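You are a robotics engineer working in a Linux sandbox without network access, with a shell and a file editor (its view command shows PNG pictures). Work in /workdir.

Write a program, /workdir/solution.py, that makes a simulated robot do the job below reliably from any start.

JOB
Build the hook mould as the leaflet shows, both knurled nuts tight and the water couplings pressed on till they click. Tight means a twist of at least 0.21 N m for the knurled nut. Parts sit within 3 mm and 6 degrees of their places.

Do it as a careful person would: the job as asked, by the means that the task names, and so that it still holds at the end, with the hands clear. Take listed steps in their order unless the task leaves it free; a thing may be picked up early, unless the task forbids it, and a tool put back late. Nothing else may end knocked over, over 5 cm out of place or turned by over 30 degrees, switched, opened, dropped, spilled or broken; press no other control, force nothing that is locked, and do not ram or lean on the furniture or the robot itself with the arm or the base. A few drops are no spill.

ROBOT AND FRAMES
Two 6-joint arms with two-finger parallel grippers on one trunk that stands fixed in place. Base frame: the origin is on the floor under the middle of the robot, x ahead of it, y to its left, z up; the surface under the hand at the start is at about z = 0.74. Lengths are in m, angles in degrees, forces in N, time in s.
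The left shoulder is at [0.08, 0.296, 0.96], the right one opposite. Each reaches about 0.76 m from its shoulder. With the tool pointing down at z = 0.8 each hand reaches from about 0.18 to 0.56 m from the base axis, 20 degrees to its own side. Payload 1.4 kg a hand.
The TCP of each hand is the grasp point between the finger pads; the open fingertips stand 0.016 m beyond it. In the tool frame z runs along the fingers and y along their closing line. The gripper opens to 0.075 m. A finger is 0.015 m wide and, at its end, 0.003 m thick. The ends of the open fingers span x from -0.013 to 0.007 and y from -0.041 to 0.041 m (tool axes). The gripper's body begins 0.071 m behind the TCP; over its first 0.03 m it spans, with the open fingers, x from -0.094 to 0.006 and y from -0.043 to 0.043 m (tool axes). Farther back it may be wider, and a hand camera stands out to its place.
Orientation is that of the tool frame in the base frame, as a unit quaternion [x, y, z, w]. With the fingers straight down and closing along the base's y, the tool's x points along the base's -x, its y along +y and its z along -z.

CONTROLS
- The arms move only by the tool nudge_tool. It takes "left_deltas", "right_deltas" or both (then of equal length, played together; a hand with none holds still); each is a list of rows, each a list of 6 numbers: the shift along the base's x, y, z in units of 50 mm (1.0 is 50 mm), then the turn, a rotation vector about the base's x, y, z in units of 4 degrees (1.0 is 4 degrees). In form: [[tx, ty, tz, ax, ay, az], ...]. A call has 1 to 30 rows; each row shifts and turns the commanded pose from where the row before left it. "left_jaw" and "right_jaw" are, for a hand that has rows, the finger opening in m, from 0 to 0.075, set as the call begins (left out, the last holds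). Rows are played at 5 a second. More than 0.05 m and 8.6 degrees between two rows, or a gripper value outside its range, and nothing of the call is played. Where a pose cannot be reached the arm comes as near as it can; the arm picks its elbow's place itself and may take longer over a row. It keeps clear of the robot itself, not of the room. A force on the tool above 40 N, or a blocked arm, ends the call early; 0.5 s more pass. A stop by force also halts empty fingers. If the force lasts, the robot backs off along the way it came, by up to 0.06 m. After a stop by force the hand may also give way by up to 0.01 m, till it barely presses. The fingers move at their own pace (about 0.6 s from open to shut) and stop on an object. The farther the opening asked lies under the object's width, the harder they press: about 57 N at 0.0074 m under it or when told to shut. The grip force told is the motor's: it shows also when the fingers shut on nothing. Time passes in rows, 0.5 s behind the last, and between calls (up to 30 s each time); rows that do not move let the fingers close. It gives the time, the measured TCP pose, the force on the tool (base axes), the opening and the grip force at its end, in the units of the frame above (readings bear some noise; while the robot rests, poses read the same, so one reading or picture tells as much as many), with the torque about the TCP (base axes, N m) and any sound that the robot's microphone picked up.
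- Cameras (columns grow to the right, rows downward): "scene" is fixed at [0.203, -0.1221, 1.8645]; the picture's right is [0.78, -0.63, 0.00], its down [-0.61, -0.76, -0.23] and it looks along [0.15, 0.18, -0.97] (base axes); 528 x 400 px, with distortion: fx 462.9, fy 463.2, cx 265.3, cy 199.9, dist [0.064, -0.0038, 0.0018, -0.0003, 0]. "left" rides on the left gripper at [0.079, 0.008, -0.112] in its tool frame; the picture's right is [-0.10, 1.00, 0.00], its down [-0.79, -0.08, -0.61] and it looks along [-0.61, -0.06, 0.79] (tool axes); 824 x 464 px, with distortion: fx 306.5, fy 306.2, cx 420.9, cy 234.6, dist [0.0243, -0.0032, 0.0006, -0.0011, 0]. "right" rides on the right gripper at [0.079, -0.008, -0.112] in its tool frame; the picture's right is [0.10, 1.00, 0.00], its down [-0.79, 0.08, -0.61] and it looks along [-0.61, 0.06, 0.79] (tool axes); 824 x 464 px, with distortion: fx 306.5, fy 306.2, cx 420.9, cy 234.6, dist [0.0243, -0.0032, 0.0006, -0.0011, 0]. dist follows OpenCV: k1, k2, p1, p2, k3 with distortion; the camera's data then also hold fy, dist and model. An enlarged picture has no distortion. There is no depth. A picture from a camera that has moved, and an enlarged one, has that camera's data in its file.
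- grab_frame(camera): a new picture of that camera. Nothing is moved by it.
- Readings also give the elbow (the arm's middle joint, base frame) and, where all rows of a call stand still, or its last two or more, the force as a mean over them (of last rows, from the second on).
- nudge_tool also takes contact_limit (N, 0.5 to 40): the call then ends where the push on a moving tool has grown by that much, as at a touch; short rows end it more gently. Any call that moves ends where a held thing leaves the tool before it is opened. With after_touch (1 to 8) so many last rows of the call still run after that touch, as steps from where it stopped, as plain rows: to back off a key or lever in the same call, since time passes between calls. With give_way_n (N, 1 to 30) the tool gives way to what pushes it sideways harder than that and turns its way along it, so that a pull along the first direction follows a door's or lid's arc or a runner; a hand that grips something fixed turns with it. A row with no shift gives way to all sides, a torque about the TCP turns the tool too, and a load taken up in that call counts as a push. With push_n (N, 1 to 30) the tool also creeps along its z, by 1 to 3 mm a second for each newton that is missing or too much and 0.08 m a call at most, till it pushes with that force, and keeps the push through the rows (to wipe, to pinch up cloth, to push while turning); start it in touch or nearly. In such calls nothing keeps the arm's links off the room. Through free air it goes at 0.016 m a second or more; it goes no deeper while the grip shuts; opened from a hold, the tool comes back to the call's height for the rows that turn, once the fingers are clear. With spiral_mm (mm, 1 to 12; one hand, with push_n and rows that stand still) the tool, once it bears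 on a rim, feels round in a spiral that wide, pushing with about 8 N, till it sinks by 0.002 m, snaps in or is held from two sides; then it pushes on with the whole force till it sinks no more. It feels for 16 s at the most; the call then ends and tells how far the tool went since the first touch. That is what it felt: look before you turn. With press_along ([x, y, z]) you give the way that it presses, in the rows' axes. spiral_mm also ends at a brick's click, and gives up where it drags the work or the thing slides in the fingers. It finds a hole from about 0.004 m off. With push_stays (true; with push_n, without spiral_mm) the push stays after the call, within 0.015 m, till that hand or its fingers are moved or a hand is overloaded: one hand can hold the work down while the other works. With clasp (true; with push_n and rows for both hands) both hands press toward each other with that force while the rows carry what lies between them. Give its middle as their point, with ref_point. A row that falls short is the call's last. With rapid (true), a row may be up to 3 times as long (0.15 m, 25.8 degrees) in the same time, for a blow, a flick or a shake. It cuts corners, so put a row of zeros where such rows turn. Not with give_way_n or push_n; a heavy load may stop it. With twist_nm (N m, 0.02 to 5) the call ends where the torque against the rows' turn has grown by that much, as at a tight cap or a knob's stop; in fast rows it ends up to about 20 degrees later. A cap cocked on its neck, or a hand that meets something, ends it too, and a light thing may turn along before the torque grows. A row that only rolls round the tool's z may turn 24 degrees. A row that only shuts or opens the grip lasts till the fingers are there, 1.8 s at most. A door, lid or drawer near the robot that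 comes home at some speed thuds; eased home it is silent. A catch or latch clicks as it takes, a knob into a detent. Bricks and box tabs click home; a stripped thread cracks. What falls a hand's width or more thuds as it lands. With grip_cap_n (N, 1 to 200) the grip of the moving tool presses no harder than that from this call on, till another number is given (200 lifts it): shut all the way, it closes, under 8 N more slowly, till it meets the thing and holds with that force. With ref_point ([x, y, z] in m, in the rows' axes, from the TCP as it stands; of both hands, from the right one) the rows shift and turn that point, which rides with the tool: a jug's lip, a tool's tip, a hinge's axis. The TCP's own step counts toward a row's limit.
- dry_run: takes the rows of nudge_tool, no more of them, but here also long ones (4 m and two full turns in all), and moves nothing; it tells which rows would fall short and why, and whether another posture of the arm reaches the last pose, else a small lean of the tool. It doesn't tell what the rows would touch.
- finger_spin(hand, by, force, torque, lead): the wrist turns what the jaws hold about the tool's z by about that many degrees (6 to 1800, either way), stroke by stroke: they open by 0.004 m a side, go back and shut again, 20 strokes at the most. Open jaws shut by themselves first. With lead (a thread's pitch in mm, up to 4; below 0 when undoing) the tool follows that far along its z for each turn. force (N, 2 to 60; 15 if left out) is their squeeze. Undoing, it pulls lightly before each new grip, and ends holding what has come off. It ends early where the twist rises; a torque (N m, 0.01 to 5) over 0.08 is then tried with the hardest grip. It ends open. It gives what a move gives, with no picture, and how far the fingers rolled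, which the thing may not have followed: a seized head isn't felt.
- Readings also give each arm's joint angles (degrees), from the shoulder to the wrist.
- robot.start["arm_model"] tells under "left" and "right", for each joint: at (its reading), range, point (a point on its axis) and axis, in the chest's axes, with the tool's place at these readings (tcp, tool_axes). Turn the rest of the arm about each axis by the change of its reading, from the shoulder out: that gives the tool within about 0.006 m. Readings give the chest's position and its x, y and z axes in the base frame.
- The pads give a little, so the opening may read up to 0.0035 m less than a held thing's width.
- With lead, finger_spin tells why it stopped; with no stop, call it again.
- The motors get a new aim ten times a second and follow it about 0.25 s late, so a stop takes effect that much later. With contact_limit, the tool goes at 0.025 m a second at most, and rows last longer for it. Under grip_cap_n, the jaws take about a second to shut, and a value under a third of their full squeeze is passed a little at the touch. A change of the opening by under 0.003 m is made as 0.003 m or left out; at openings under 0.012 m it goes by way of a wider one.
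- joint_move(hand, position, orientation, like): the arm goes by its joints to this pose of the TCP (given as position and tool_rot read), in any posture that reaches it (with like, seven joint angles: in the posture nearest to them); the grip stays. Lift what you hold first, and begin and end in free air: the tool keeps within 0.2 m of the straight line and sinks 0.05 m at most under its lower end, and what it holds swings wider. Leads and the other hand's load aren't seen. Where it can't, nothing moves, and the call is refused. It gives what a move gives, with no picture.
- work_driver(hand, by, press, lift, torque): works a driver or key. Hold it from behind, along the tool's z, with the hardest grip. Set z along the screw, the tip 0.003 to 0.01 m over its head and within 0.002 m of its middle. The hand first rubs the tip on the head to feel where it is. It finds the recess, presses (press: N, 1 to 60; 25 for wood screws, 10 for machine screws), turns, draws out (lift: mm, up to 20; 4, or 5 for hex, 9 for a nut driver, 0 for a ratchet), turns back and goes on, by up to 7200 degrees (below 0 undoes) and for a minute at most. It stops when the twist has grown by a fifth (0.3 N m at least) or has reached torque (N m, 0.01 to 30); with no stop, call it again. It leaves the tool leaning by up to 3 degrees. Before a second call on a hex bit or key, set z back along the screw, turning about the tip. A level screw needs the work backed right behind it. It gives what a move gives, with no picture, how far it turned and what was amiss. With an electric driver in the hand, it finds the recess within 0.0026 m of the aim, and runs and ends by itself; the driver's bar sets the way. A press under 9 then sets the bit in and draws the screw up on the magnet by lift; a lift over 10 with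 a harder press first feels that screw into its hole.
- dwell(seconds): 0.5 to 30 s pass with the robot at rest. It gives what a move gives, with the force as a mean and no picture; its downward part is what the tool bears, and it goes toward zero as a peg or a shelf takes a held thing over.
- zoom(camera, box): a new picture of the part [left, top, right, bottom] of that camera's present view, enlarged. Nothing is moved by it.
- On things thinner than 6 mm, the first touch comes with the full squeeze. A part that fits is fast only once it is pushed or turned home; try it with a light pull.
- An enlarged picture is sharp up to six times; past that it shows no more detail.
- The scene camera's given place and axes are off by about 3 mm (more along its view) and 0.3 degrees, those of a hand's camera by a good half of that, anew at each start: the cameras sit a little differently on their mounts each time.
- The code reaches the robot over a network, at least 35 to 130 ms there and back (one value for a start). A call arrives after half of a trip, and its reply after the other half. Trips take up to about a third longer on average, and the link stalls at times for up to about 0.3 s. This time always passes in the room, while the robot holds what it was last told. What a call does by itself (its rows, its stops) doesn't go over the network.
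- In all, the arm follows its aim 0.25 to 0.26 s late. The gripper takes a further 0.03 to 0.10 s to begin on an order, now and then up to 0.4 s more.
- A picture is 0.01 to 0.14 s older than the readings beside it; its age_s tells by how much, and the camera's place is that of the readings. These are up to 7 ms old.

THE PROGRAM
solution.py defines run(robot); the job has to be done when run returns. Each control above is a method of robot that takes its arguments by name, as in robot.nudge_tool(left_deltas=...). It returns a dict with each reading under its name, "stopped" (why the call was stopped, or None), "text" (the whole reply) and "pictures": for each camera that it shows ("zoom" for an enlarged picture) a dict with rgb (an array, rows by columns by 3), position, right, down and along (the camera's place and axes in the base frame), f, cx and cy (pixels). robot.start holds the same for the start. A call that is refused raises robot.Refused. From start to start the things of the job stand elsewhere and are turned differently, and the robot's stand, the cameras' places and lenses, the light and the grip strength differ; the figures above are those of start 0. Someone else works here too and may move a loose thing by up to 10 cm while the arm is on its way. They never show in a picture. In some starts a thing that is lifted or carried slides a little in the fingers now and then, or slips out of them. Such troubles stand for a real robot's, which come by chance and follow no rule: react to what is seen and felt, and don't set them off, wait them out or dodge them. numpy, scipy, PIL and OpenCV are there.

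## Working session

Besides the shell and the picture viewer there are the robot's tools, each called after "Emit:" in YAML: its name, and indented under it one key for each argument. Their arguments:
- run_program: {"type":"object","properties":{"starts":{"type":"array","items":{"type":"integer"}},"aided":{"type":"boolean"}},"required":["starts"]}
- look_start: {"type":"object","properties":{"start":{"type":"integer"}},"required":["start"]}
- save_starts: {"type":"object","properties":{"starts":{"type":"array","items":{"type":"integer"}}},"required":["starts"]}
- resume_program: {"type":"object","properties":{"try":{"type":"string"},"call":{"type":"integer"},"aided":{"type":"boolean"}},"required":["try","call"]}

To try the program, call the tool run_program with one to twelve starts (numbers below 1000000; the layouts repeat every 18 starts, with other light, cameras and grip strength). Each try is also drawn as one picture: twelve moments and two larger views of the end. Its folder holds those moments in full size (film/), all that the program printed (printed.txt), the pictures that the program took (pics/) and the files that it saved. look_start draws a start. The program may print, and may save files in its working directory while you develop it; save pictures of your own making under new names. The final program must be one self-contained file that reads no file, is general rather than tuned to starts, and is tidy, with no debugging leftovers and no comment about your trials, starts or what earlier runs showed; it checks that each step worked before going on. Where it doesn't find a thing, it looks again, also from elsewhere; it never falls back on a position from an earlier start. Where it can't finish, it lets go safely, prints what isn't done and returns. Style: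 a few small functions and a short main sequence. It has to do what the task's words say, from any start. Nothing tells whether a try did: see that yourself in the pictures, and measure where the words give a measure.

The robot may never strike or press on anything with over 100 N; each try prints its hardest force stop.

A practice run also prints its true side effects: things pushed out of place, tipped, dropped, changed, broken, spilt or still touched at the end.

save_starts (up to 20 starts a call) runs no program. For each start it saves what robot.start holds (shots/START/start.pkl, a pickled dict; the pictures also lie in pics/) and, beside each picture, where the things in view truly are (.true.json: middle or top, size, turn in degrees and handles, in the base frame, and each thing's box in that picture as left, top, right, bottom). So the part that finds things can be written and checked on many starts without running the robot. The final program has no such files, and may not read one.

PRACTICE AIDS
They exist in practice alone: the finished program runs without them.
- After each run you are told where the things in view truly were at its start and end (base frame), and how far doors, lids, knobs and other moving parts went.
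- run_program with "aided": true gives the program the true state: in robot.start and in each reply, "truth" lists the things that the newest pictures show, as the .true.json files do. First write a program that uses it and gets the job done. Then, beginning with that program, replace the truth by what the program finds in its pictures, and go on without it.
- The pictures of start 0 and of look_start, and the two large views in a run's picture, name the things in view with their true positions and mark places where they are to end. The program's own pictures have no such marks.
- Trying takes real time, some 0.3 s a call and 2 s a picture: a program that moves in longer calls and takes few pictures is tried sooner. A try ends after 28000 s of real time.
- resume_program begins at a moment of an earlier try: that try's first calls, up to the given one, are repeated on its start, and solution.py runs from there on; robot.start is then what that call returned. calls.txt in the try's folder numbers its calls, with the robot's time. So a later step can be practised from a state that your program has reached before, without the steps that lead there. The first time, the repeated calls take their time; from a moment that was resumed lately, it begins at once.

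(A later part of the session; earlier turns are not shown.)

View /workdir/tmp/z.png

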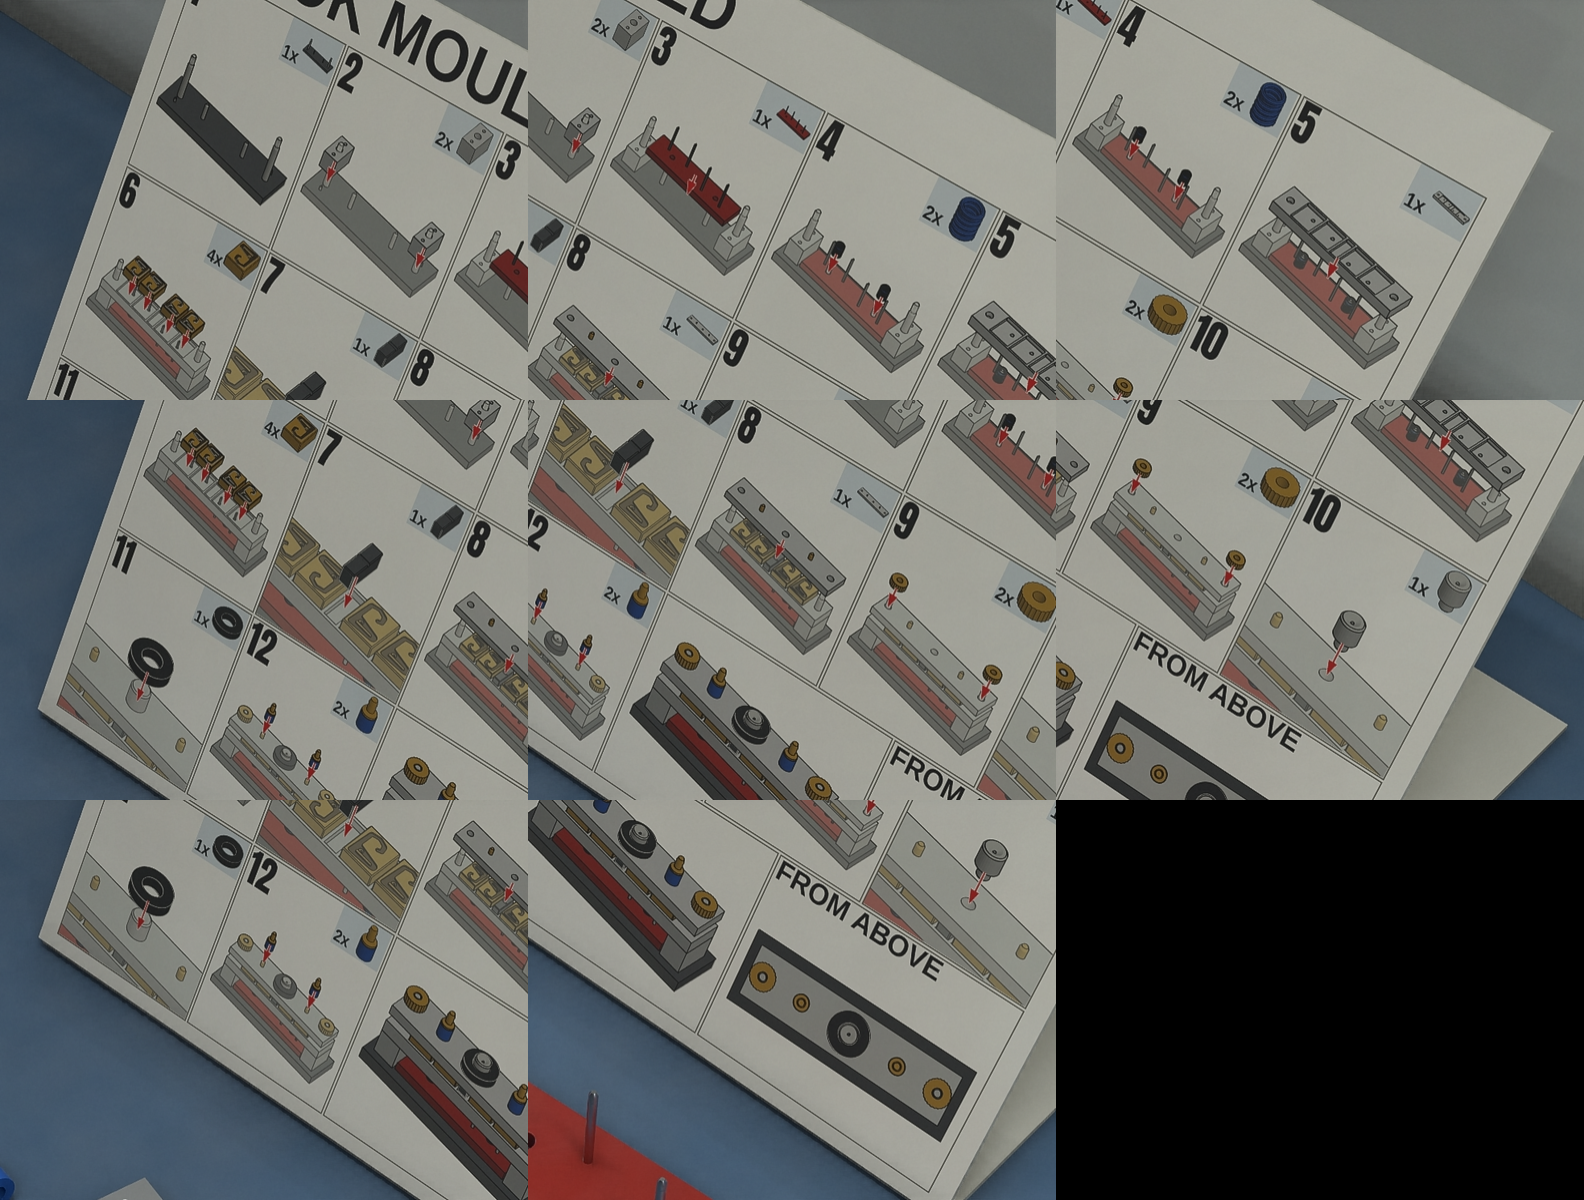

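```bash
cd /workdir; python3 -c "
import json,pickle
for i in range(18):
    s=pickle.load(open(f'shots/{i}/start.pkl','rb'))
    T={}
    for c in ('scene','left','right'):
        for t in json.load(open(f'shots/{i}/pics/000_{c}.true.json'))['things']:
            T[(t['name'],tuple(t['centre']))]=t
    print(i,'chest',s['chest position'],s['chest axes'][0],'L',s['left_position'],'R',s['right_position'],'cam',s['pictures']['scene']['position'],s['pictures']['scene']['f'],s['pictures']['left']['f'],s['pictures']['left']['rgb'].shape,s['pictures']['scene']['rgb'].shape)
    print('   ',' | '.join(f\"{t['name'][:6]} {t['centre'][0]:.2f},{t['centre'][1]:.2f},{t['yaw']:.0f}\" for t in T.values()))
names={}
for i in range(18):
    for c in ('scene','left','right'):
        for t in json.load(open(f'shots/{i}/pics/000_{c}.true.json'))['things']:
            names.setdefault(t['name'],set()).add((tuple(t['size']),tuple(t['foot_top_z']),t['tilt'],tuple(k for k in t if k!='box')))
for n in names: print(n,names[n])
"
```

```text
0 chest [-0.0001, 0.0001, 0.96] [1.0, 0.0004, 0.0] L [0.3181, 0.2332, 0.9932] R [0.2653, -0.0662, 0.9937] cam [ 0.203  -0.1221  1.8645] 462.9 306.5 (464, 824, 3) (400, 528, 3)
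    mould  0.41,0.09,-90 | spacer 0.55,0.27,-82 | return 0.32,0.29,169 | spacer 0.26,-0.04,-83 | return 0.36,-0.10,154 | ejecto 0.54,0.14,124 | pocket 0.56,0.49,45 | cavity 0.25,0.30,38 | cavity 0.38,0.30,118 | cavity 0.42,-0.17,-179 | cavity 0.30,-0.22,-155 | runner 0.30,0.18,143 | cover  0.50,-0.19,-91 | sprue  0.24,0.09,87 | locati 0.38,-0.34,-124 | knurle 0.35,0.47,-21
1 chest [-0.0001, 0.0, 0.96] [1.0, 0.0, 0.0] L [0.2584, 0.4697, 0.9938] R [0.2571, -0.0853, 0.9928] cam [ 0.1453 -0.9883  1.6186] 528.2 306.5 (464, 824, 3) (400, 528, 3)
    mould  0.44,-0.01,-95 | spacer 0.40,0.45,-134 | return 0.41,0.29,-44 | spacer 0.44,-0.19,106 | return 0.68,-0.20,56 | ejecto 0.55,0.01,92 | pocket 0.63,0.11,92 | cavity 0.72,0.30,53 | cavity 0.55,0.16,167 | cavity 0.33,0.07,-134 | cavity 0.40,-0.33,-70 | runner 0.66,-0.09,-29 | cover  0.57,-0.22,-88 | sprue  0.29,-0.17,112 | locati 0.32,-0.35,91 | knurle 0.66,0.34,-168
2 chest [-0.0, -0.0001, 0.9598] [1.0, 0.0, 0.0] L [0.2754, 0.4485, 0.9913] R [0.3097, -0.1234, 0.9931] cam [ 0.1476 -1.1978  1.6198] 528.2 306.5 (464, 824, 3) (400, 528, 3)
    mould  0.49,-0.09,-92 | spacer 0.44,0.17,136 | return 0.38,0.16,101 | spacer 0.48,-0.28,-169 | return 0.27,-0.12,162 | ejecto 0.61,-0.04,-70 | pocket 0.54,0.19,-94 | cavity 0.35,0.21,140 | cavity 0.39,0.02,107 | cavity 0.39,-0.39,-82 | cavity 0.32,-0.39,15 | runner 0.41,-0.29,110 | cover  0.61,-0.37,177 | sprue  0.32,0.14,-86 | locati 0.60,-0.48,-89 | knurle 0.60,0.39,159
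3 chest [0.0001, -0.0002, 0.9601] [1.0, 0.0, 0.0] L [0.2681, 0.0556, 0.9936] R [0.3294, -0.2132, 0.9939] cam [ 0.0286 -0.8228  1.445 ] 484.4 306.5 (464, 824, 3) (400, 528, 3)
    mould  0.35,-0.06,-93 | spacer 0.38,0.41,-50 | return 0.23,-0.03,-40 | spacer 0.32,-0.24,-110 | return 0.20,-0.14,-174 | ejecto 0.48,-0.08,-86 | pocket 0.46,0.18,-90 | cavity 0.22,0.07,150 | cavity 0.34,0.15,140 | cavity 0.20,-0.20,162 | cavity 0.35,-0.41,-79 | runner 0.39,0.14,-170 | cover  0.50,-0.32,-99 | sprue  0.55,-0.08,26 | locati 0.39,-0.33,-133 | knurle 0.55,0.19,167
4 chest [0.0, -0.0001, 0.96] [1.0, 0.0, 0.0] L [0.3176, 0.2355, 0.9929] R [0.2939, -0.4085, 0.9908] cam [ 0.0826 -0.4146  1.7291] 528.2 306.5 (464, 824, 3) (400, 528, 3)
    mould  0.50,0.11,-91 | spacer 0.61,0.18,-12 | return 0.43,0.17,-106 | spacer 0.56,-0.09,-44 | return 0.46,-0.06,102 | ejecto 0.65,0.03,96 | pocket 0.62,0.50,-175 | cavity 0.36,0.23,119 | cavity 0.35,0.44,90 | cavity 0.39,-0.02,-154 | cavity 0.37,0.16,2 | runner 0.46,0.36,-56 | cover  0.63,-0.22,162 | sprue  0.44,-0.23,-176 | locati 0.45,-0.17,-31 | knurle 0.32,0.06,-88
5 chest [0.0001, 0.0002, 0.96] [1.0, 0.0004, 0.0] L [0.2531, 0.1031, 1.0292] R [0.3075, -0.1315, 0.9929] cam [-0.3562  1.512   1.8626] 528.2 306.5 (464, 824, 3) (400, 528, 3)
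    mould  0.34,0.04,-82 | spacer 0.21,0.30,100 | return 0.23,0.24,-128 | spacer 0.47,-0.04,-65 | return 0.24,-0.40,147 | ejecto 0.48,0.10,-94 | pocket 0.38,0.47,-93 | cavity 0.23,0.42,7 | cavity 0.45,0.25,92 | cavity 0.20,-0.09,-119 | cavity 0.34,-0.25,-103 | runner 0.34,0.24,-151 | cover  0.51,-0.30,-123 | sprue  0.41,-0.14,96 | locati 0.22,-0.24,65 | knurle 0.50,0.33,36
6 chest [-0.0001, -0.0002, 0.96] [1.0, 0.0004, 0.0] L [0.2671, 0.2016, 1.0342] R [0.288, -0.418, 0.992] cam [-0.1134  0.5825  1.9518] 505.2 306.5 (464, 824, 3) (400, 528, 3)
    mould  0.47,0.04,-96 | spacer 0.34,0.23,-13 | return 0.39,0.18,94 | spacer 0.57,-0.14,163 | return 0.39,-0.10,-176 | ejecto 0.59,0.01,-95 | pocket 0.61,0.31,101 | cavity 0.28,0.36,-115 | cavity 0.50,0.40,-65 | cavity 0.33,-0.08,29 | cavity 0.47,-0.25,-34 | runner 0.28,0.29,10 | cover  0.64,-0.25,-16 | sprue  0.33,-0.22,-105 | locati 0.33,-0.31,-91 | knurle 0.48,0.29,21
7 chest [0.0001, -0.0, 0.96] [1.0, 0.0004, 0.0] L [0.2774, 0.4413, 0.9927] R [0.2974, -0.1448, 0.9925] cam [ 0.2288 -0.1669  1.8899] 448.1 306.5 (464, 824, 3) (400, 528, 3)
    mould  0.45,0.01,-97 | spacer 0.30,0.40,41 | return 0.62,0.19,-67 | spacer 0.45,-0.18,-154 | return 0.34,-0.30,-68 | ejecto 0.52,0.26,87 | pocket 0.47,0.50,-171 | cavity 0.38,0.24,-39 | cavity 0.35,0.08,91 | cavity 0.29,-0.09,-113 | cavity 0.55,0.06,5 | runner 0.64,-0.09,-99 | cover  0.61,-0.25,-82 | sprue  0.29,-0.23,30 | locati 0.37,-0.43,50 | knurle 0.63,0.41,31
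8 chest [-0.0002, 0.0001, 0.96] [1.0, 0.0004, 0.0] L [0.2994, 0.1471, 1.0067] R [0.3149, -0.1129, 0.9619] cam [-0.1053 -0.5934  1.976 ] 528.2 306.5 (464, 824, 3) (400, 528, 3)
    mould  0.43,0.05,-93 | spacer 0.31,0.22,97 | return 0.30,0.12,-110 | spacer 0.28,-0.39,17 | return 0.35,-0.22,153 | ejecto 0.55,0.06,-81 | pocket 0.54,0.47,-69 | cavity 0.32,0.52,78 | cavity 0.41,0.34,-100 | cavity 0.24,0.06,-172 | cavity 0.38,-0.13,-138 | runner 0.26,-0.09,-146 | cover  0.51,-0.23,-75 | sprue  0.42,-0.21,-82 | locati 0.24,-0.30,71 | knurle 0.50,0.28,27
9 chest [0.0001, -0.0, 0.9598] [1.0, 0.0, 0.0] L [0.313, 0.1191, 0.9622] R [0.3108, -0.1192, 0.9621] cam [ 0.2382 -0.7997  1.4482] 390.7 306.5 (464, 824, 3) (400, 528, 3)
    mould  0.44,-0.02,93 | spacer 0.33,0.16,51 | return 0.60,0.01,42 | spacer 0.26,-0.35,-64 | return 0.36,-0.13,180 | ejecto 0.53,-0.01,-89 | pocket 0.59,0.25,-1 | cavity 0.24,0.28,-167 | cavity 0.57,0.13,18 | cavity 0.33,-0.28,151 | cavity 0.59,-0.15,-170 | runner 0.30,0.27,-167 | cover  0.51,-0.34,-106 | sprue  0.23,0.13,-2 | locati 0.33,-0.46,173 | knurle 0.42,0.17,-120
10 chest [-0.0002, 0.0, 0.96] [1.0, 0.0, 0.0] L [0.3023, 0.1388, 0.9931] R [0.2526, -0.4729, 0.9907] cam [0.0399 0.9652 1.6349] 528.2 306.5 (464, 824, 3) (400, 528, 3)
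    mould  0.51,-0.04,-87 | spacer 0.41,0.23,-177 | return 0.43,0.11,-174 | spacer 0.62,-0.40,88 | return 0.69,0.00,-7 | ejecto 0.63,-0.09,-92 | pocket 0.63,0.25,-106 | cavity 0.35,0.03,71 | cavity 0.52,0.15,-14 | cavity 0.38,-0.27,-49 | cavity 0.50,-0.43,-109 | runner 0.34,0.19,-13 | cover  0.40,-0.47,88 | sprue  0.41,0.04,-5 | locati 0.57,-0.47,-167 | knurle 0.53,0.38,140
11 chest [-0.0001, -0.0001, 0.9599] [1.0, 0.0004, 0.0] L [0.2646, 0.0701, 1.0192] R [0.3083, -0.2464, 0.9933] cam [-0.0272  0.7076  1.4091] 525.0 306.5 (464, 824, 3) (400, 528, 3)
    mould  0.41,-0.08,-93 | spacer 0.44,0.32,-14 | return 0.27,-0.01,161 | spacer 0.67,-0.32,63 | return 0.37,-0.34,155 | ejecto 0.55,-0.02,-84 | pocket 0.51,0.28,89 | cavity 0.33,0.30,179 | cavity 0.25,0.08,165 | cavity 0.30,-0.16,77 | cavity 0.32,-0.23,-124 | runner 0.38,0.10,8 | cover  0.52,-0.30,-95 | sprue  0.24,0.26,-15 | locati 0.30,-0.43,155 | knurle 0.31,0.13,-72
12 chest [0.0, -0.0001, 0.9601] [1.0, 0.0004, 0.0] L [0.3234, 0.2643, 0.9934] R [0.3061, -0.3777, 0.9901] cam [ 0.0443 -0.1025  1.7928] 477.9 306.5 (464, 824, 3) (400, 528, 3)
    mould  0.40,0.08,-90 | spacer 0.31,0.24,-37 | return 0.40,0.46,0 | spacer 0.27,-0.15,113 | return 0.31,0.10,101 | ejecto 0.55,0.09,95 | pocket 0.50,0.31,-90 | cavity 0.26,-0.06,-155 | cavity 0.41,0.41,-178 | cavity 0.38,-0.15,-180 | cavity 0.34,-0.09,-101 | runner 0.27,0.14,92 | cover  0.54,-0.16,-85 | sprue  0.33,-0.29,87 | locati 0.45,-0.27,163 | knurle 0.59,0.33,77
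13 chest [0.0001, 0.0001, 0.96] [1.0, 0.0, 0.0] L [0.2617, 0.4666, 0.9918] R [0.3132, -0.1143, 0.9924] cam [-0.1783 -0.5873  2.0033] 528.2 306.5 (464, 824, 3) (400, 528, 3)
    mould  0.46,0.04,-101 | spacer 0.37,0.23,83 | return 0.67,0.51,133 | spacer 0.53,-0.18,49 | return 0.67,-0.27,19 | ejecto 0.58,-0.01,-86 | pocket 0.60,0.35,-89 | cavity 0.30,0.07,-52 | cavity 0.49,0.24,-73 | cavity 0.35,-0.08,8 | cavity 0.40,-0.20,-71 | runner 0.54,0.33,19 | cover  0.55,-0.36,95 | sprue  0.35,0.13,166 | locati 0.41,-0.35,-173 | knurle 0.34,0.47,45
14 chest [-0.0001, 0.0001, 0.96] [1.0, 0.0, 0.0] L [0.3485, 0.1846, 0.9619] R [0.3057, -0.1325, 0.9915] cam [0.0511 0.9295 1.0984] 425.4 306.5 (464, 824, 3) (400, 528, 3)
    mould  0.46,0.02,77 | spacer 0.43,0.41,56 | return 0.40,0.26,-129 | spacer 0.29,-0.21,-46 | return 0.29,-0.14,59 | ejecto 0.59,0.01,86 | pocket 0.69,0.34,-13 | cavity 0.38,0.33,110 | cavity 0.49,0.21,25 | cavity 0.33,0.12,-64 | cavity 0.37,-0.17,85 | runner 0.55,-0.17,-173 | cover  0.56,-0.36,-99 | sprue  0.36,-0.24,7 | locati 0.44,-0.25,23 | knurle 0.49,0.48,-20
15 chest [-0.0, -0.0001, 0.96] [1.0, 0.0, 0.0] L [0.3051, 0.3844, 0.9927] R [0.293, -0.2614, 1.0316] cam [ 0.0591 -0.9014  1.4525] 470.7 306.5 (464, 824, 3) (400, 528, 3)
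    mould  0.38,-0.10,-90 | spacer 0.27,0.20,-118 | return 0.29,0.30,-166 | spacer 0.45,-0.45,25 | return 0.37,-0.31,170 | ejecto 0.56,-0.11,-94 | pocket 0.53,0.17,-91 | cavity 0.41,0.26,42 | cavity 0.26,0.07,155 | cavity 0.28,-0.05,23 | cavity 0.23,-0.24,7 | runner 0.37,0.08,-6 | cover  0.55,-0.42,-96 | sprue  0.36,-0.45,95 | locati 0.36,-0.38,96 | knurle 0.63,0.15,-47
16 chest [-0.0001, 0.0001, 0.96] [1.0, 0.0, 0.0] L [0.2546, 0.0968, 1.0157] R [0.2859, -0.1727, 1.0175] cam [ 0.0715 -0.703   1.5474] 520.1 306.5 (464, 824, 3) (400, 528, 3)
    mould  0.46,-0.01,-90 | spacer 0.40,0.22,-98 | return 0.50,0.36,91 | spacer 0.28,0.11,-11 | return 0.42,-0.35,-89 | ejecto 0.58,0.10,77 | pocket 0.60,0.26,-175 | cavity 0.37,0.34,-15 | cavity 0.36,0.05,176 | cavity 0.37,-0.17,25 | cavity 0.59,-0.12,-114 | runner 0.30,-0.15,-109 | cover  0.55,-0.37,-91 | sprue  0.29,0.02,-85 | locati 0.47,-0.44,41 | knurle 0.46,0.42,-163
17 chest [0.0001, 0.0001, 0.96] [1.0, 0.0, 0.0] L [0.2695, 0.0468, 0.9939] R [0.3276, -0.2188, 0.9929] cam [0.1674 0.4872 1.7026] 357.2 306.5 (464, 824, 3) (400, 528, 3)
    mould  0.37,-0.08,-89 | spacer 0.34,0.19,28 | return 0.31,0.36,-14 | spacer 0.34,-0.41,57 | return 0.49,-0.23,-97 | ejecto 0.47,-0.09,-88 | pocket 0.44,0.20,-100 | cavity 0.53,0.20,1 | cavity 0.24,0.12,86 | cavity 0.19,-0.43,34 | cavity 0.49,-0.27,93 | runner 0.54,-0.14,-171 | cover  0.55,-0.36,10 | sprue  0.26,-0.26,64 | locati 0.21,-0.35,-19 | knurle 0.20,0.26,-110
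mould base {((0.262, 0.08, 0.098), (0.74, 0.838), 0, ('name', 'centre', 'size', 'yaw', 'tilt', 'foot_top_z'))}
spacer block {((0.03, 0.056, 0.03), (0.74, 0.77), 0, ('name', 'centre', 'size', 'yaw', 'tilt', 'foot_top_z'))}
return spring {((0.017, 0.016, 0.019), (0.74, 0.759), 0, ('name', 'centre', 'size', 'yaw', 'tilt', 'foot_top_z'))}
ejector plate {((0.176, 0.05, 0.055), (0.74, 0.795), 0, ('name', 'centre', 'size', 'yaw', 'tilt', 'foot_top_z'))}
pocket plate {((0.242, 0.056, 0.016), (0.74, 0.756), 0, ('name', 'centre', 'size', 'yaw', 'tilt', 'foot_top_z'))}
cavity insert {((0.036, 0.048, 0.016), (0.74, 0.756), 0, ('name', 'centre', 'size', 'yaw', 'tilt', 'foot_top_z'))}
runner bar {((0.014, 0.048, 0.016), (0.74, 0.756), 0, ('name', 'centre', 'size', 'yaw', 'tilt', 'foot_top_z'))}
cover plate {((0.242, 0.056, 0.022), (0.74, 0.762), 0, ('name', 'centre', 'size', 'yaw', 'tilt', 'foot_top_z'))}
sprue bush {((0.022, 0.022, 0.03), (0.74, 0.769), 0, ('name', 'centre', 'size', 'yaw', 'tilt', 'foot_top_z'))}
locating ring {((0.046, 0.046, 0.01), (0.74, 0.75), 0, ('name', 'centre', 'size', 'yaw', 'tilt', 'foot_top_z'))}
knurled nut {((0.03, 0.03, 0.014), (0.74, 0.754), 0, ('name', 'centre', 'size', 'yaw', 'tilt', 'foot_top_z'))}
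```

Emit:
look_start:
  start: 12

```text
time_s: 0.0
left_position: [0.3234, 0.2643, 0.9934]
left_tool_rot: [0.0, 1.0, -0.002, -0.001]
left_ft_force: [-0.4, 0.4, -1.2]
left_moment: [0.02, 0.03, -0.01]
left_finger_gap: 0.0749
left_gripper_force: 0.1
left_joint angles: [6.5, 8.3, 0.0, 92.6, 79.2, 89.8, 6.5]
left_elbow: [0.118, 0.2931, 1.2211]
right_position: [0.3061, -0.3777, 0.9901]
right_tool_rot: [0.001, 1.0, -0.006, -0.004]
right_ft_force: [0.5, 0.5, -0.4]
right_moment: [-0.03, 0.02, 0.0]
right_finger_gap: 0.0749
right_gripper_force: 0.1
right_joint angles: [-14.6, 6.4, 0.0, 95.6, 78.3, 90.8, -14.5]
right_elbow: [0.108, -0.312, 1.222]
chest position: [0.0, -0.0001, 0.9601]
chest axes: [[1.0, 0.0004, 0.0], [-0.0004, 1.0, 0.0], [0.0, 0.0, 1.0]]
pictures: runs/003_start12/pics/000_scene.png, runs/003_start12/pics/000_right.png, runs/003_start12/pics/000_left.png
```

View /workdir/runs/003_start12/pics/000_scene.png

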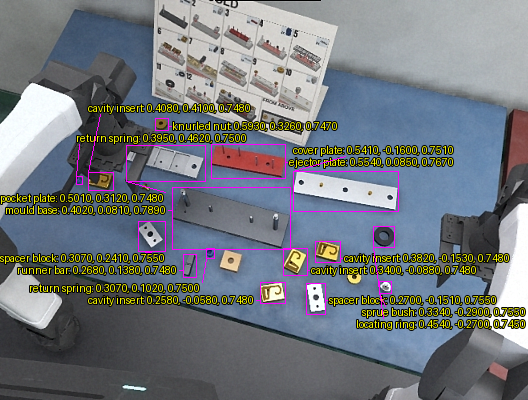

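View /workdir/shots/12/pics/000_left.png

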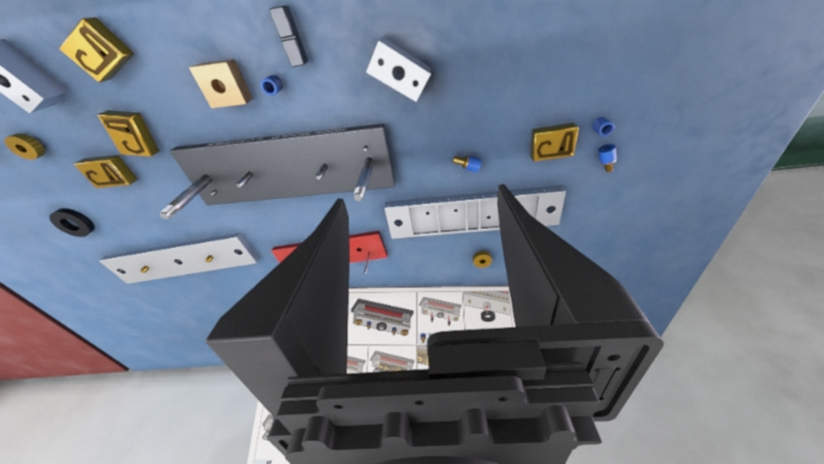

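```bash
cd /workdir; cat > solution.py <<'EOF'
import numpy as np, cv2, time
from scipy.spatial.transform import Rotation as Rot
def show(r,h='left'):
    print(r['time_s'], r[h+'_position'], r[h+'_tool_rot'], r[h+'_ft_force'], r['stopped'], list(r.get('pictures',{}).keys()), 'wall',round(time.time()-T0,2))
def run(robot):
    global T0
    T0=time.time()
    r=robot.nudge_tool(left_deltas=[[0,0,0,0,0,0]])
    print(r['text']); show(r)
    for i in range(3):
        r=robot.nudge_tool(left_deltas=[[0,0,0,0,0,0]]); show(r)
    r=robot.nudge_tool(left_deltas=[[0,0,-1,0,0,0]]*2); show(r)
    for i in range(2):
        r=robot.nudge_tool(left_deltas=[[0,0,0,0,0,0]]); show(r)
    for d in ([0.02,0,0],[-0.02,0,0],[0,0.02,0],[0,-0.02,0],[0,0,0.02],[0,0,-0.02]):
        print(d)
        for i in range(6):
            r=robot.nudge_tool(left_deltas=[d+[0,0,0]]); show(r)
    r=robot.dwell(seconds=2); show(r)
    r=robot.grab_frame(camera='left'); print(r['text'], r.keys(), time.time()-T0)
    r=robot.dry_run(left_deltas=[[6,0,0,0,0,0],[3,0,0,0,0,0]]); print(r)
EOF
```

```text
(no output)
```

Emit:
run_program:
  starts: [12]

```text
start 12: the program ran to its end; ended at 38 s after 46 calls; force stops 0; side effects: none; picture: runs/004_start12/film.png
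truly, at the start (base frame, m): mould base middle [0.402, 0.081, 0.789], turned -90.0 degrees; spacer block middle [0.307, 0.241, 0.755], turned -37.0 degrees; return spring middle [0.395, 0.462, 0.75], turned 0.0 degrees; spacer block middle [0.27, -0.151, 0.755], turned 113.0 degrees; return spring middle [0.307, 0.102, 0.75], turned 101.0 degrees; ejector plate middle [0.554, 0.085, 0.767], turned 95.0 degrees; pocket plate middle [0.501, 0.312, 0.748], turned -90.0 degrees; cavity insert middle [0.258, -0.058, 0.748], turned -155.0 degrees; cavity insert middle [0.408, 0.41, 0.748], turned -178.0 degrees; cavity insert middle [0.382, -0.153, 0.748], turned -180.0 degrees; cavity insert middle [0.34, -0.088, 0.748], turned -101.0 degrees; runner bar middle [0.268, 0.138, 0.748], turned 92.0 degrees; cover plate middle [0.541, -0.16, 0.751], turned -85.0 degrees; sprue bush middle [0.334, -0.29, 0.755], turned 87.0 degrees; locating ring middle [0.454, -0.27, 0.745], turned 163.0 degrees; knurled nut middle [0.593, 0.326, 0.747], turned 77.0 degrees
truly, at the end (base frame, m): mould base middle [0.402, 0.081, 0.789], turned -90.0 degrees; spacer block middle [0.307, 0.241, 0.755], turned -37.0 degrees; return spring middle [0.395, 0.462, 0.75], turned 0.0 degrees; spacer block middle [0.27, -0.151, 0.755], turned 113.0 degrees; return spring middle [0.307, 0.102, 0.75], turned 101.0 degrees; ejector plate middle [0.554, 0.085, 0.767], turned 95.0 degrees; pocket plate middle [0.501, 0.312, 0.748], turned -90.0 degrees; cavity insert middle [0.258, -0.058, 0.748], turned -155.0 degrees; cavity insert middle [0.408, 0.41, 0.748], turned -178.0 degrees; cavity insert middle [0.382, -0.153, 0.748], turned -180.0 degrees; cavity insert middle [0.34, -0.088, 0.748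], turned -101.0 degrees; runner bar middle [0.268, 0.138, 0.748], turned 92.0 degrees; cover plate middle [0.541, -0.16, 0.751], turned -85.0 degrees; sprue bush middle [0.334, -0.29, 0.755], turned 87.0 degrees; locating ring middle [0.454, -0.27, 0.745], turned 163.0 degrees; knurled nut middle [0.593, 0.326, 0.747], turned 77.0 degrees
0.38
19.6 [0.3236, 0.2689, 0.8927] [-0.001, 1.0, -0.002, -0.003] [0.5, -0.7, -0.5] None [] wall 10.75
20.4 [0.3235, 0.2689, 0.8927] [-0.001, 1.0, -0.002, -0.003] [0.4, -0.1, 0.5] None [] wall 11.15
[0, -0.02, 0]
21.2 [0.3235, 0.2689, 0.8927] [-0.001, 1.0, -0.002, -0.003] [1.2, -0.1, 0.3] None [] wall 11.57
22.0 [0.3234, 0.2679, 0.8927] [0.0, 1.0, -0.002, -0.003] [-0.4, 0.5, -0.3] None [] wall 12.0
22.8 [0.3235, 0.2681, 0.8927] [0.0, 1.0, -0.002, -0.003] [-0.6, -0.1, -0.6] None [] wall 12.42
23.6 [0.3233, 0.267, 0.8929] [0.0, 1.0, -0.002, -0.003] [-2.6, 0.8, -1.3] None [] wall 13.09
24.4 [0.3234, 0.2661, 0.8927] [0.001, 1.0, -0.002, -0.003] [1.0, 2.0, -1.2] None [] wall 13.52
25.2 [0.3233, 0.2651, 0.8927] [0.001, 1.0, -0.002, -0.003] [0.4, 1.0, -0.7] None [] wall 13.93
[0, 0, 0.02]
26.0 [0.3231, 0.2653, 0.8935] [0.001, 1.0, -0.002, -0.003] [0.7, -0.5, -0.2] None [] wall 14.35
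26.8 [0.3226, 0.2653, 0.8938] [0.001, 1.0, -0.002, -0.004] [-0.1, 0.7, 0.1] None [] wall 14.71
27.6 [0.3224, 0.2649, 0.8948] [0.001, 1.0, -0.002, -0.005] [-0.8, 0.3, -0.8] None [] wall 15.1
28.4 [0.3227, 0.265, 0.8948] [0.001, 1.0, -0.002, -0.004] [-0.4, 0.4, -1.2] None [] wall 15.48
29.2 [0.3238, 0.2642, 0.8966] [0.001, 1.0, -0.002, -0.003] [-0.4, 0.9, -0.4] None [] wall 16.02
30.0 [0.3234, 0.2642, 0.8971] [0.001, 1.0, -0.002, -0.004] [0.4, 0.1, -0.8] None [] wall 16.41
[0, 0, -0.02]
30.8 [0.3235, 0.2642, 0.8971] [0.001, 1.0, -0.002, -0.004] [0.5, -0.6, -0.1] None [] wall 16.8
31.6 [0.3237, 0.2642, 0.897] [0.001, 1.0, -0.002, -0.004] [0.7, 0.2, 0.8] None [] wall 17.19
32.4 [0.3243, 0.2642, 0.8968] [0.001, 1.0, -0.002, -0.003] [0.9, -0.3, 0.4] None [] wall 17.58
33.2 [0.3245, 0.2643, 0.8963] [0.001, 1.0, -0.002, -0.002] [0.1, 0.4, -0.4] None [] wall 17.98
34.0 [0.3248, 0.2641, 0.8963] [0.001, 1.0, -0.002, -0.001] [0.1, 0.2, -0.2] None [] wall 18.38
34.8 [0.3254, 0.2642, 0.8953] [0.0, 1.0, -0.002, 0.0] [-0.5, -0.1, 0.3] None [] wall 18.9
37.4 [0.3253, 0.2642, 0.8953] [0.0, 1.0, -0.002, 0.0] [-0.7, 0.1, 0.3] None [] wall 20.0
taken dict_keys(['stopped', 'text', 'taken', 'pictures']) 20.70746898651123
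{'stopped': None, 'text': 'left hand would fall short: row 1, 2 (row 1: joint 4 at its end (1 is at the shoulder); short by 0.109 m and 0.0 degrees; no clear posture reaches the last pose from here)', 'left hand would fall short': 'row 1, 2 (row 1: joint 4 at its end (1 is at the shoulder); short by 0.109 m and 0.0 degrees; no clear posture reaches the last pose from here)', 'pictures': {}}
```

```bash
cd /workdir; d=$(ls -d runs/* | tail -1); cat $d/printed.txt; ls $d/pics | wc -l
```

```text
time_s: 0.8
left_position: [0.3236, 0.2643, 0.9934]
left_tool_rot: [0.0, 1.0, -0.002, -0.001]
left_ft_force: [1.4, 0.1, -0.2]
left_mean force: [-0.16, -0.07, -0.25]
left_moment: [0.04, -0.01, 0.01]
left_finger_gap: 0.0749
left_gripper_force: 0.0
left_joint angles: [6.5, 8.3, 0.0, 92.6, 79.2, 89.8, 6.5]
left_elbow: [0.118, 0.2931, 1.2211]
right_position: [0.306, -0.3778, 0.9901]
right_tool_rot: [0.001, 1.0, -0.006, -0.005]
right_ft_force: [0.2, -0.5, 0.2]
right_mean force: [-0.09, 0.09, 0.4]
right_moment: [0.0, 0.03, 0.01]
right_finger_gap: 0.0749
right_gripper_force: 0.1
right_joint angles: [-14.6, 6.4, 0.0, 95.6, 78.3, 90.8, -14.5]
right_elbow: [0.108, -0.312, 1.222]
left joints allow a turn about the tool's z of: [130.0, -110.0]
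chest position: [0.0, -0.0001, 0.9601]
chest axes: [[1.0, 0.0, 0.0], [0.0, 1.0, 0.0], [0.0, 0.0, 1.0]]
0.8 [0.3236, 0.2643, 0.9934] [0.0, 1.0, -0.002, -0.001] [1.4, 0.1, -0.2] None [] wall 0.44
1.6 [0.3236, 0.2643, 0.9934] [0.0, 1.0, -0.002, -0.001] [-0.7, -0.7, -0.8] None [] wall 0.84
2.4 [0.3236, 0.2643, 0.9934] [0.0, 1.0, -0.002, -0.001] [-0.4, -0.4, -0.6] None [] wall 1.21
3.2 [0.3236, 0.2643, 0.9934] [0.0, 1.0, -0.002, -0.001] [0.3, 0.0, 0.4] None [] wall 1.58
4.2 [0.3291, 0.2643, 0.8939] [-0.001, 1.0, -0.003, 0.002] [0.1, -0.7, 2.4] None [] wall 2.14
5.0 [0.3289, 0.2638, 0.894] [-0.001, 1.0, -0.003, 0.002] [0.2, -0.2, -0.4] None [] wall 2.58
5.8 [0.3289, 0.2638, 0.8939] [-0.001, 1.0, -0.003, 0.002] [0.1, -0.6, 1.8] None [] wall 3.05
[0.02, 0, 0]
6.6 [0.3289, 0.2648, 0.894] [-0.001, 1.0, -0.003, 0.002] [0.5, 0.1, 0.2] None [] wall 3.69
7.4 [0.3286, 0.2641, 0.8938] [0.0, 1.0, -0.003, 0.001] [0.3, 0.1, 0.3] None [] wall 4.13
8.2 [0.3286, 0.2643, 0.8938] [0.0, 1.0, -0.003, 0.001] [1.0, -0.5, 0.6] None [] wall 4.56
9.0 [0.3286, 0.2644, 0.8938] [0.0, 1.0, -0.003, 0.001] [0.6, -0.7, -0.9] None [] wall 5.0
9.8 [0.3285, 0.2642, 0.8938] [0.0, 1.0, -0.002, 0.0] [-1.0, 0.6, 0.2] None [] wall 5.37
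10.6 [0.3293, 0.2643, 0.8937] [-0.001, 1.0, -0.002, 0.0] [-2.3, 0.3, -0.2] None [] wall 5.71
[-0.02, 0, 0]
11.4 [0.3293, 0.2639, 0.8938] [0.0, 1.0, -0.002, 0.001] [0.0, -0.1, -0.2] None [] wall 6.05
12.2 [0.3292, 0.2639, 0.8937] [0.0, 1.0, -0.002, 0.0] [0.2, -0.8, 0.4] None [] wall 6.59
13.0 [0.328, 0.2643, 0.8931] [0.0, 1.0, -0.002, -0.001] [0.4, -0.3, 0.5] None [] wall 6.99
13.8 [0.3279, 0.2643, 0.8931] [0.0, 1.0, -0.002, -0.001] [0.1, -0.3, 0.6] None [] wall 7.37
14.7 [0.3248, 0.2639, 0.8921] [0.001, 1.0, -0.002, -0.003] [1.6, -0.5, 0.0] None [] wall 7.92
15.6 [0.3237, 0.2647, 0.8927] [0.0, 1.0, -0.002, -0.003] [1.7, -0.1, 0.5] None [] wall 8.41
[0, 0.02, 0]
16.4 [0.3237, 0.2645, 0.8926] [0.0, 1.0, -0.002, -0.003] [0.5, 0.4, 0.2] None [] wall 8.85
17.2 [0.3238, 0.2652, 0.8926] [0.0, 1.0, -0.002, -0.004] [0.4, 0.1, 0.3] None [] wall 9.3
18.0 [0.3237, 0.2669, 0.8932] [-0.001, 1.0, -0.002, -0.003] [0.3, -1.3, 0.2] None [] wall 9.98
18.8 [0.3239, 0.2678, 0.893] [-0.001, 1.0, -0.002, -0.003] [0.3, -0.3, -0.3] None [] wall 10.38
19.6 [0.3236, 0.2689, 0.8927] [-0.001, 1.0, -0.002, -0.003] [0.5, -0.7, -0.5] None [] wall 10.75
20.4 [0.3235, 0.2689, 0.8927] [-0.001, 1.0, -0.002, -0.003] [0.4, -0.1, 0.5] None [] wall 11.15
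[0, -0.02, 0]
21.2 [0.3235, 0.2689, 0.8927] [-0.001, 1.0, -0.002, -0.003] [1.2, -0.1, 0.3] None [] wall 11.57
22.0 [0.3234, 0.2679, 0.8927] [0.0, 1.0, -0.002, -0.003] [-0.4, 0.5, -0.3] None [] wall 12.0
22.8 [0.3235, 0.2681, 0.8927] [0.0, 1.0, -0.002, -0.003] [-0.6, -0.1, -0.6] None [] wall 12.42
23.6 [0.3233, 0.267, 0.8929] [0.0, 1.0, -0.002, -0.003] [-2.6, 0.8, -1.3] None [] wall 13.09
24.4 [0.3234, 0.2661, 0.8927] [0.001, 1.0, -0.002, -0.003] [1.0, 2.0, -1.2] None [] wall 13.52
25.2 [0.3233, 0.2651, 0.8927] [0.001, 1.0, -0.002, -0.003] [0.4, 1.0, -0.7] None [] wall 13.93
[0, 0, 0.02]
26.0 [0.3231, 0.2653, 0.8935] [0.001, 1.0, -0.002, -0.003] [0.7, -0.5, -0.2] None [] wall 14.35
26.8 [0.3226, 0.2653, 0.8938] [0.001, 1.0, -0.002, -0.004] [-0.1, 0.7, 0.1] None [] wall 14.71
27.6 [0.3224, 0.2649, 0.8948] [0.001, 1.0, -0.002, -0.005] [-0.8, 0.3, -0.8] None [] wall 15.1
28.4 [0.3227, 0.265, 0.8948] [0.001, 1.0, -0.002, -0.004] [-0.4, 0.4, -1.2] None [] wall 15.48
29.2 [0.3238, 0.2642, 0.8966] [0.001, 1.0, -0.002, -0.003] [-0.4, 0.9, -0.4] None [] wall 16.02
30.0 [0.3234, 0.2642, 0.8971] [0.001, 1.0, -0.002, -0.004] [0.4, 0.1, -0.8] None [] wall 16.41
[0, 0, -0.02]
30.8 [0.3235, 0.2642, 0.8971] [0.001, 1.0, -0.002, -0.004] [0.5, -0.6, -0.1] None [] wall 16.8
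31.6 [0.3237, 0.2642, 0.897] [0.001, 1.0, -0.002, -0.004] [0.7, 0.2, 0.8] None [] wall 17.19
32.4 [0.3243, 0.2642, 0.8968] [0.001, 1.0, -0.002, -0.003] [0.9, -0.3, 0.4] None [] wall 17.58
33.2 [0.3245, 0.2643, 0.8963] [0.001, 1.0, -0.002, -0.002] [0.1, 0.4, -0.4] None [] wall 17.98
34.0 [0.3248, 0.2641, 0.8963] [0.001, 1.0, -0.002, -0.001] [0.1, 0.2, -0.2] None [] wall 18.38
34.8 [0.3254, 0.2642, 0.8953] [0.0, 1.0, -0.002, 0.0] [-0.5, -0.1, 0.3] None [] wall 18.9
37.4 [0.3253, 0.2642, 0.8953] [0.0, 1.0, -0.002, 0.0] [-0.7, 0.1, 0.3] None [] wall 20.0
taken dict_keys(['stopped', 'text', 'taken', 'pictures']) 20.70746898651123
{'stopped': None, 'text': 'left hand would fall short: row 1, 2 (row 1: joint 4 at its end (1 is at the shoulder); short by 0.109 m and 0.0 degrees; no clear posture reaches the last pose from here)', 'left hand would fall short': 'row 1, 2 (row 1: joint 4 at its end (1 is at the shoulder); short by 0.109 m and 0.0 degrees; no clear posture reaches the last pose from here)', 'pictures': {}}
8
```

```bash
cd /workdir; cat > solution.py <<'EOF'
import numpy as np, cv2, time, os, sys, pickle
from scipy.spatial.transform import Rotation as Rot
DOWN=Rot.from_quat([0,1,0,0])
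def proj(pic,P):
    d=np.array(P)-pic['position']; z=d@pic['along']; x=d@pic['right']/z; y=d@pic['down']/z
    k=pic.get('dist',[0]*5); r2=x*x+y*y; s=1+k[0]*r2+k[1]*r2*r2
    return np.array([pic['f']*x*s+pic['cx'],pic['f']*y*s+pic['cy']])
class Arm:
    def __init__(s,robot,h):
        s.r=robot;s.h=h;s.p=np.array(robot.start[h+'_position']);s.R=Rot.from_quat(robot.start[h+'_tool_rot'])
    def go(s,p,R,**kw):
        dp=np.array(p)-s.p; dr=(R*s.R.inv()).as_rotvec(degrees=True)
        n=int(max(1,np.ceil(np.linalg.norm(dp)/0.035),np.ceil(np.linalg.norm(dr)/8)))
        rows=[list(dp/n/0.05)+list(dr/n/4)]*n
        o=s.r.nudge_tool(**{s.h+'_deltas':rows},**kw); s.p=np.array(p);s.R=R
        if o['stopped']: print(o['stopped'])
        return o
def run(robot):
    print(os.getcwd(), os.listdir('.'), os.path.exists('/workdir/shots'), os.cpu_count())
    L=Arm(robot,'left');Rr=Arm(robot,'right')
    L.go([0.2,0.62,1.0],Rot.from_euler('z',60,degrees=True)*DOWN)
    Rr.go([0.2,-0.62,1.0],Rot.from_euler('z',-60,degrees=True)*DOWN)
    sc=robot.grab_frame(camera='scene')['pictures']['scene']
    pts=[[0.402,0.16,0.77],[0.402,0.0,0.77],[0.307,0.241,0.755],[0.554,0.085,0.76],[0.501,0.37,0.75],[0.501,0.25,0.75],[0.29,0.09,0.75],[0.36,-0.12,0.75],[0.541,-0.22,0.75],[0.541,-0.10,0.75],[0.334,-0.26,0.75],[0.40,0.44,0.75]]
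    for p in pts:
        u=proj(sc,p)
        robot.zoom(camera='scene',box=[int(u[0]-44),int(u[1]-33),int(u[0]+44),int(u[1]+33)])
EOF
```

```text
(no output)
```

Emit:
run_program:
  starts: [12]

```text
start 12: the program ran to its end; ended at 7 s after 15 calls; force stops 0; side effects: none; picture: runs/005_start12/film.png
truly, at the start (base frame, m): mould base middle [0.402, 0.081, 0.789], turned -90.0 degrees; spacer block middle [0.307, 0.241, 0.755], turned -37.0 degrees; return spring middle [0.395, 0.462, 0.75], turned 0.0 degrees; spacer block middle [0.27, -0.151, 0.755], turned 113.0 degrees; return spring middle [0.307, 0.102, 0.75], turned 101.0 degrees; ejector plate middle [0.554, 0.085, 0.767], turned 95.0 degrees; pocket plate middle [0.501, 0.312, 0.748], turned -90.0 degrees; cavity insert middle [0.258, -0.058, 0.748], turned -155.0 degrees; cavity insert middle [0.408, 0.41, 0.748], turned -178.0 degrees; cavity insert middle [0.382, -0.153, 0.748], turned -180.0 degrees; cavity insert middle [0.34, -0.088, 0.748], turned -101.0 degrees; runner bar middle [0.268, 0.138, 0.748], turned 92.0 degrees; cover plate middle [0.541, -0.16, 0.751], turned -85.0 degrees; sprue bush middle [0.334, -0.29, 0.755], turned 87.0 degrees; locating ring middle [0.454, -0.27, 0.745], turned 163.0 degrees; knurled nut middle [0.593, 0.326, 0.747], turned 77.0 degrees
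truly, at the end (base frame, m): mould base middle [0.402, 0.081, 0.789], turned -90.0 degrees; spacer block middle [0.307, 0.241, 0.755], turned -37.0 degrees; return spring middle [0.395, 0.462, 0.75], turned 0.0 degrees; spacer block middle [0.27, -0.151, 0.755], turned 113.0 degrees; return spring middle [0.307, 0.102, 0.75], turned 101.0 degrees; ejector plate middle [0.554, 0.085, 0.767], turned 95.0 degrees; pocket plate middle [0.501, 0.312, 0.748], turned -90.0 degrees; cavity insert middle [0.258, -0.058, 0.748], turned -155.0 degrees; cavity insert middle [0.408, 0.41, 0.748], turned -178.0 degrees; cavity insert middle [0.382, -0.153, 0.748], turned -180.0 degrees; cavity insert middle [0.34, -0.088, 0.748], turned -101.0 degrees; runner bar middle [0.268, 0.138, 0.748], turned 92.0 degrees; cover plate middle [0.541, -0.16, 0.751], turned -85.0 degrees; sprue bush middle [0.334, -0.29, 0.755], turned 87.0 degrees; locating ring middle [0.454, -0.27, 0.745], turned 163.0 degrees; knurled nut middle [0.593, 0.326, 0.747], turned 77.0 degrees
/workdir/runs/005_start12 ['.link', 'solution.py', 'printed.txt', 'pics'] True 2
```

```bash
cd /workdir; d=$(ls -d runs/* | tail -1); cat $d/printed.txt; ls $d/pics; cat > mont.py <<'EOF'
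import cv2,numpy as np,sys
def mont(files,out,cols=3,w=528):
    ims=[]
    for f in files:
        im=cv2.imread(f) if isinstance(f,str) else f
        if im.shape[1]!=w: im=cv2.resize(im,(w,int(round(im.shape[0]*w/im.shape[1]))),interpolation=cv2.INTER_AREA)
        if isinstance(f,str): cv2.putText(im,f.split('/')[-1][:-4],(3,12),0,0.4,(0,255,255),1)
        ims.append(im)
    h=max(i.shape[0] for i in ims)
    ims=[np.pad(i,((0,h-i.shape[0]),(0,0),(0,0))) for i in ims]
    while len(ims)%cols: ims.append(np.zeros_like(ims[0]))
    cv2.imwrite(out,np.vstack([np.hstack(ims[i:i+cols]) for i in range(0,len(ims),cols)]))
if __name__=='__main__':
    mont(sys.argv[4:],sys.argv[1],int(sys.argv[2]),int(sys.argv[3]))
EOF
python3 mont.py tmp/z.png 3 528 $d/pics/*zoom.png
```

```text
/workdir/runs/005_start12 ['.link', 'solution.py', 'printed.txt', 'pics'] True 2
000_left.json
000_left.png
000_right.json
000_right.png
000_scene.json
000_scene.png
004_scene.json
004_scene.png
005_zoom.json
005_zoom.png
006_zoom.json
006_zoom.png
007_zoom.json
007_zoom.png
008_zoom.json
008_zoom.png
009_zoom.json
009_zoom.png
010_zoom.json
010_zoom.png
011_zoom.json
011_zoom.png
012_zoom.json
012_zoom.png
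013_zoom.json
013_zoom.png
014_zoom.json
014_zoom.png
015_zoom.json
015_zoom.png
016_zoom.json
016_zoom.png
```

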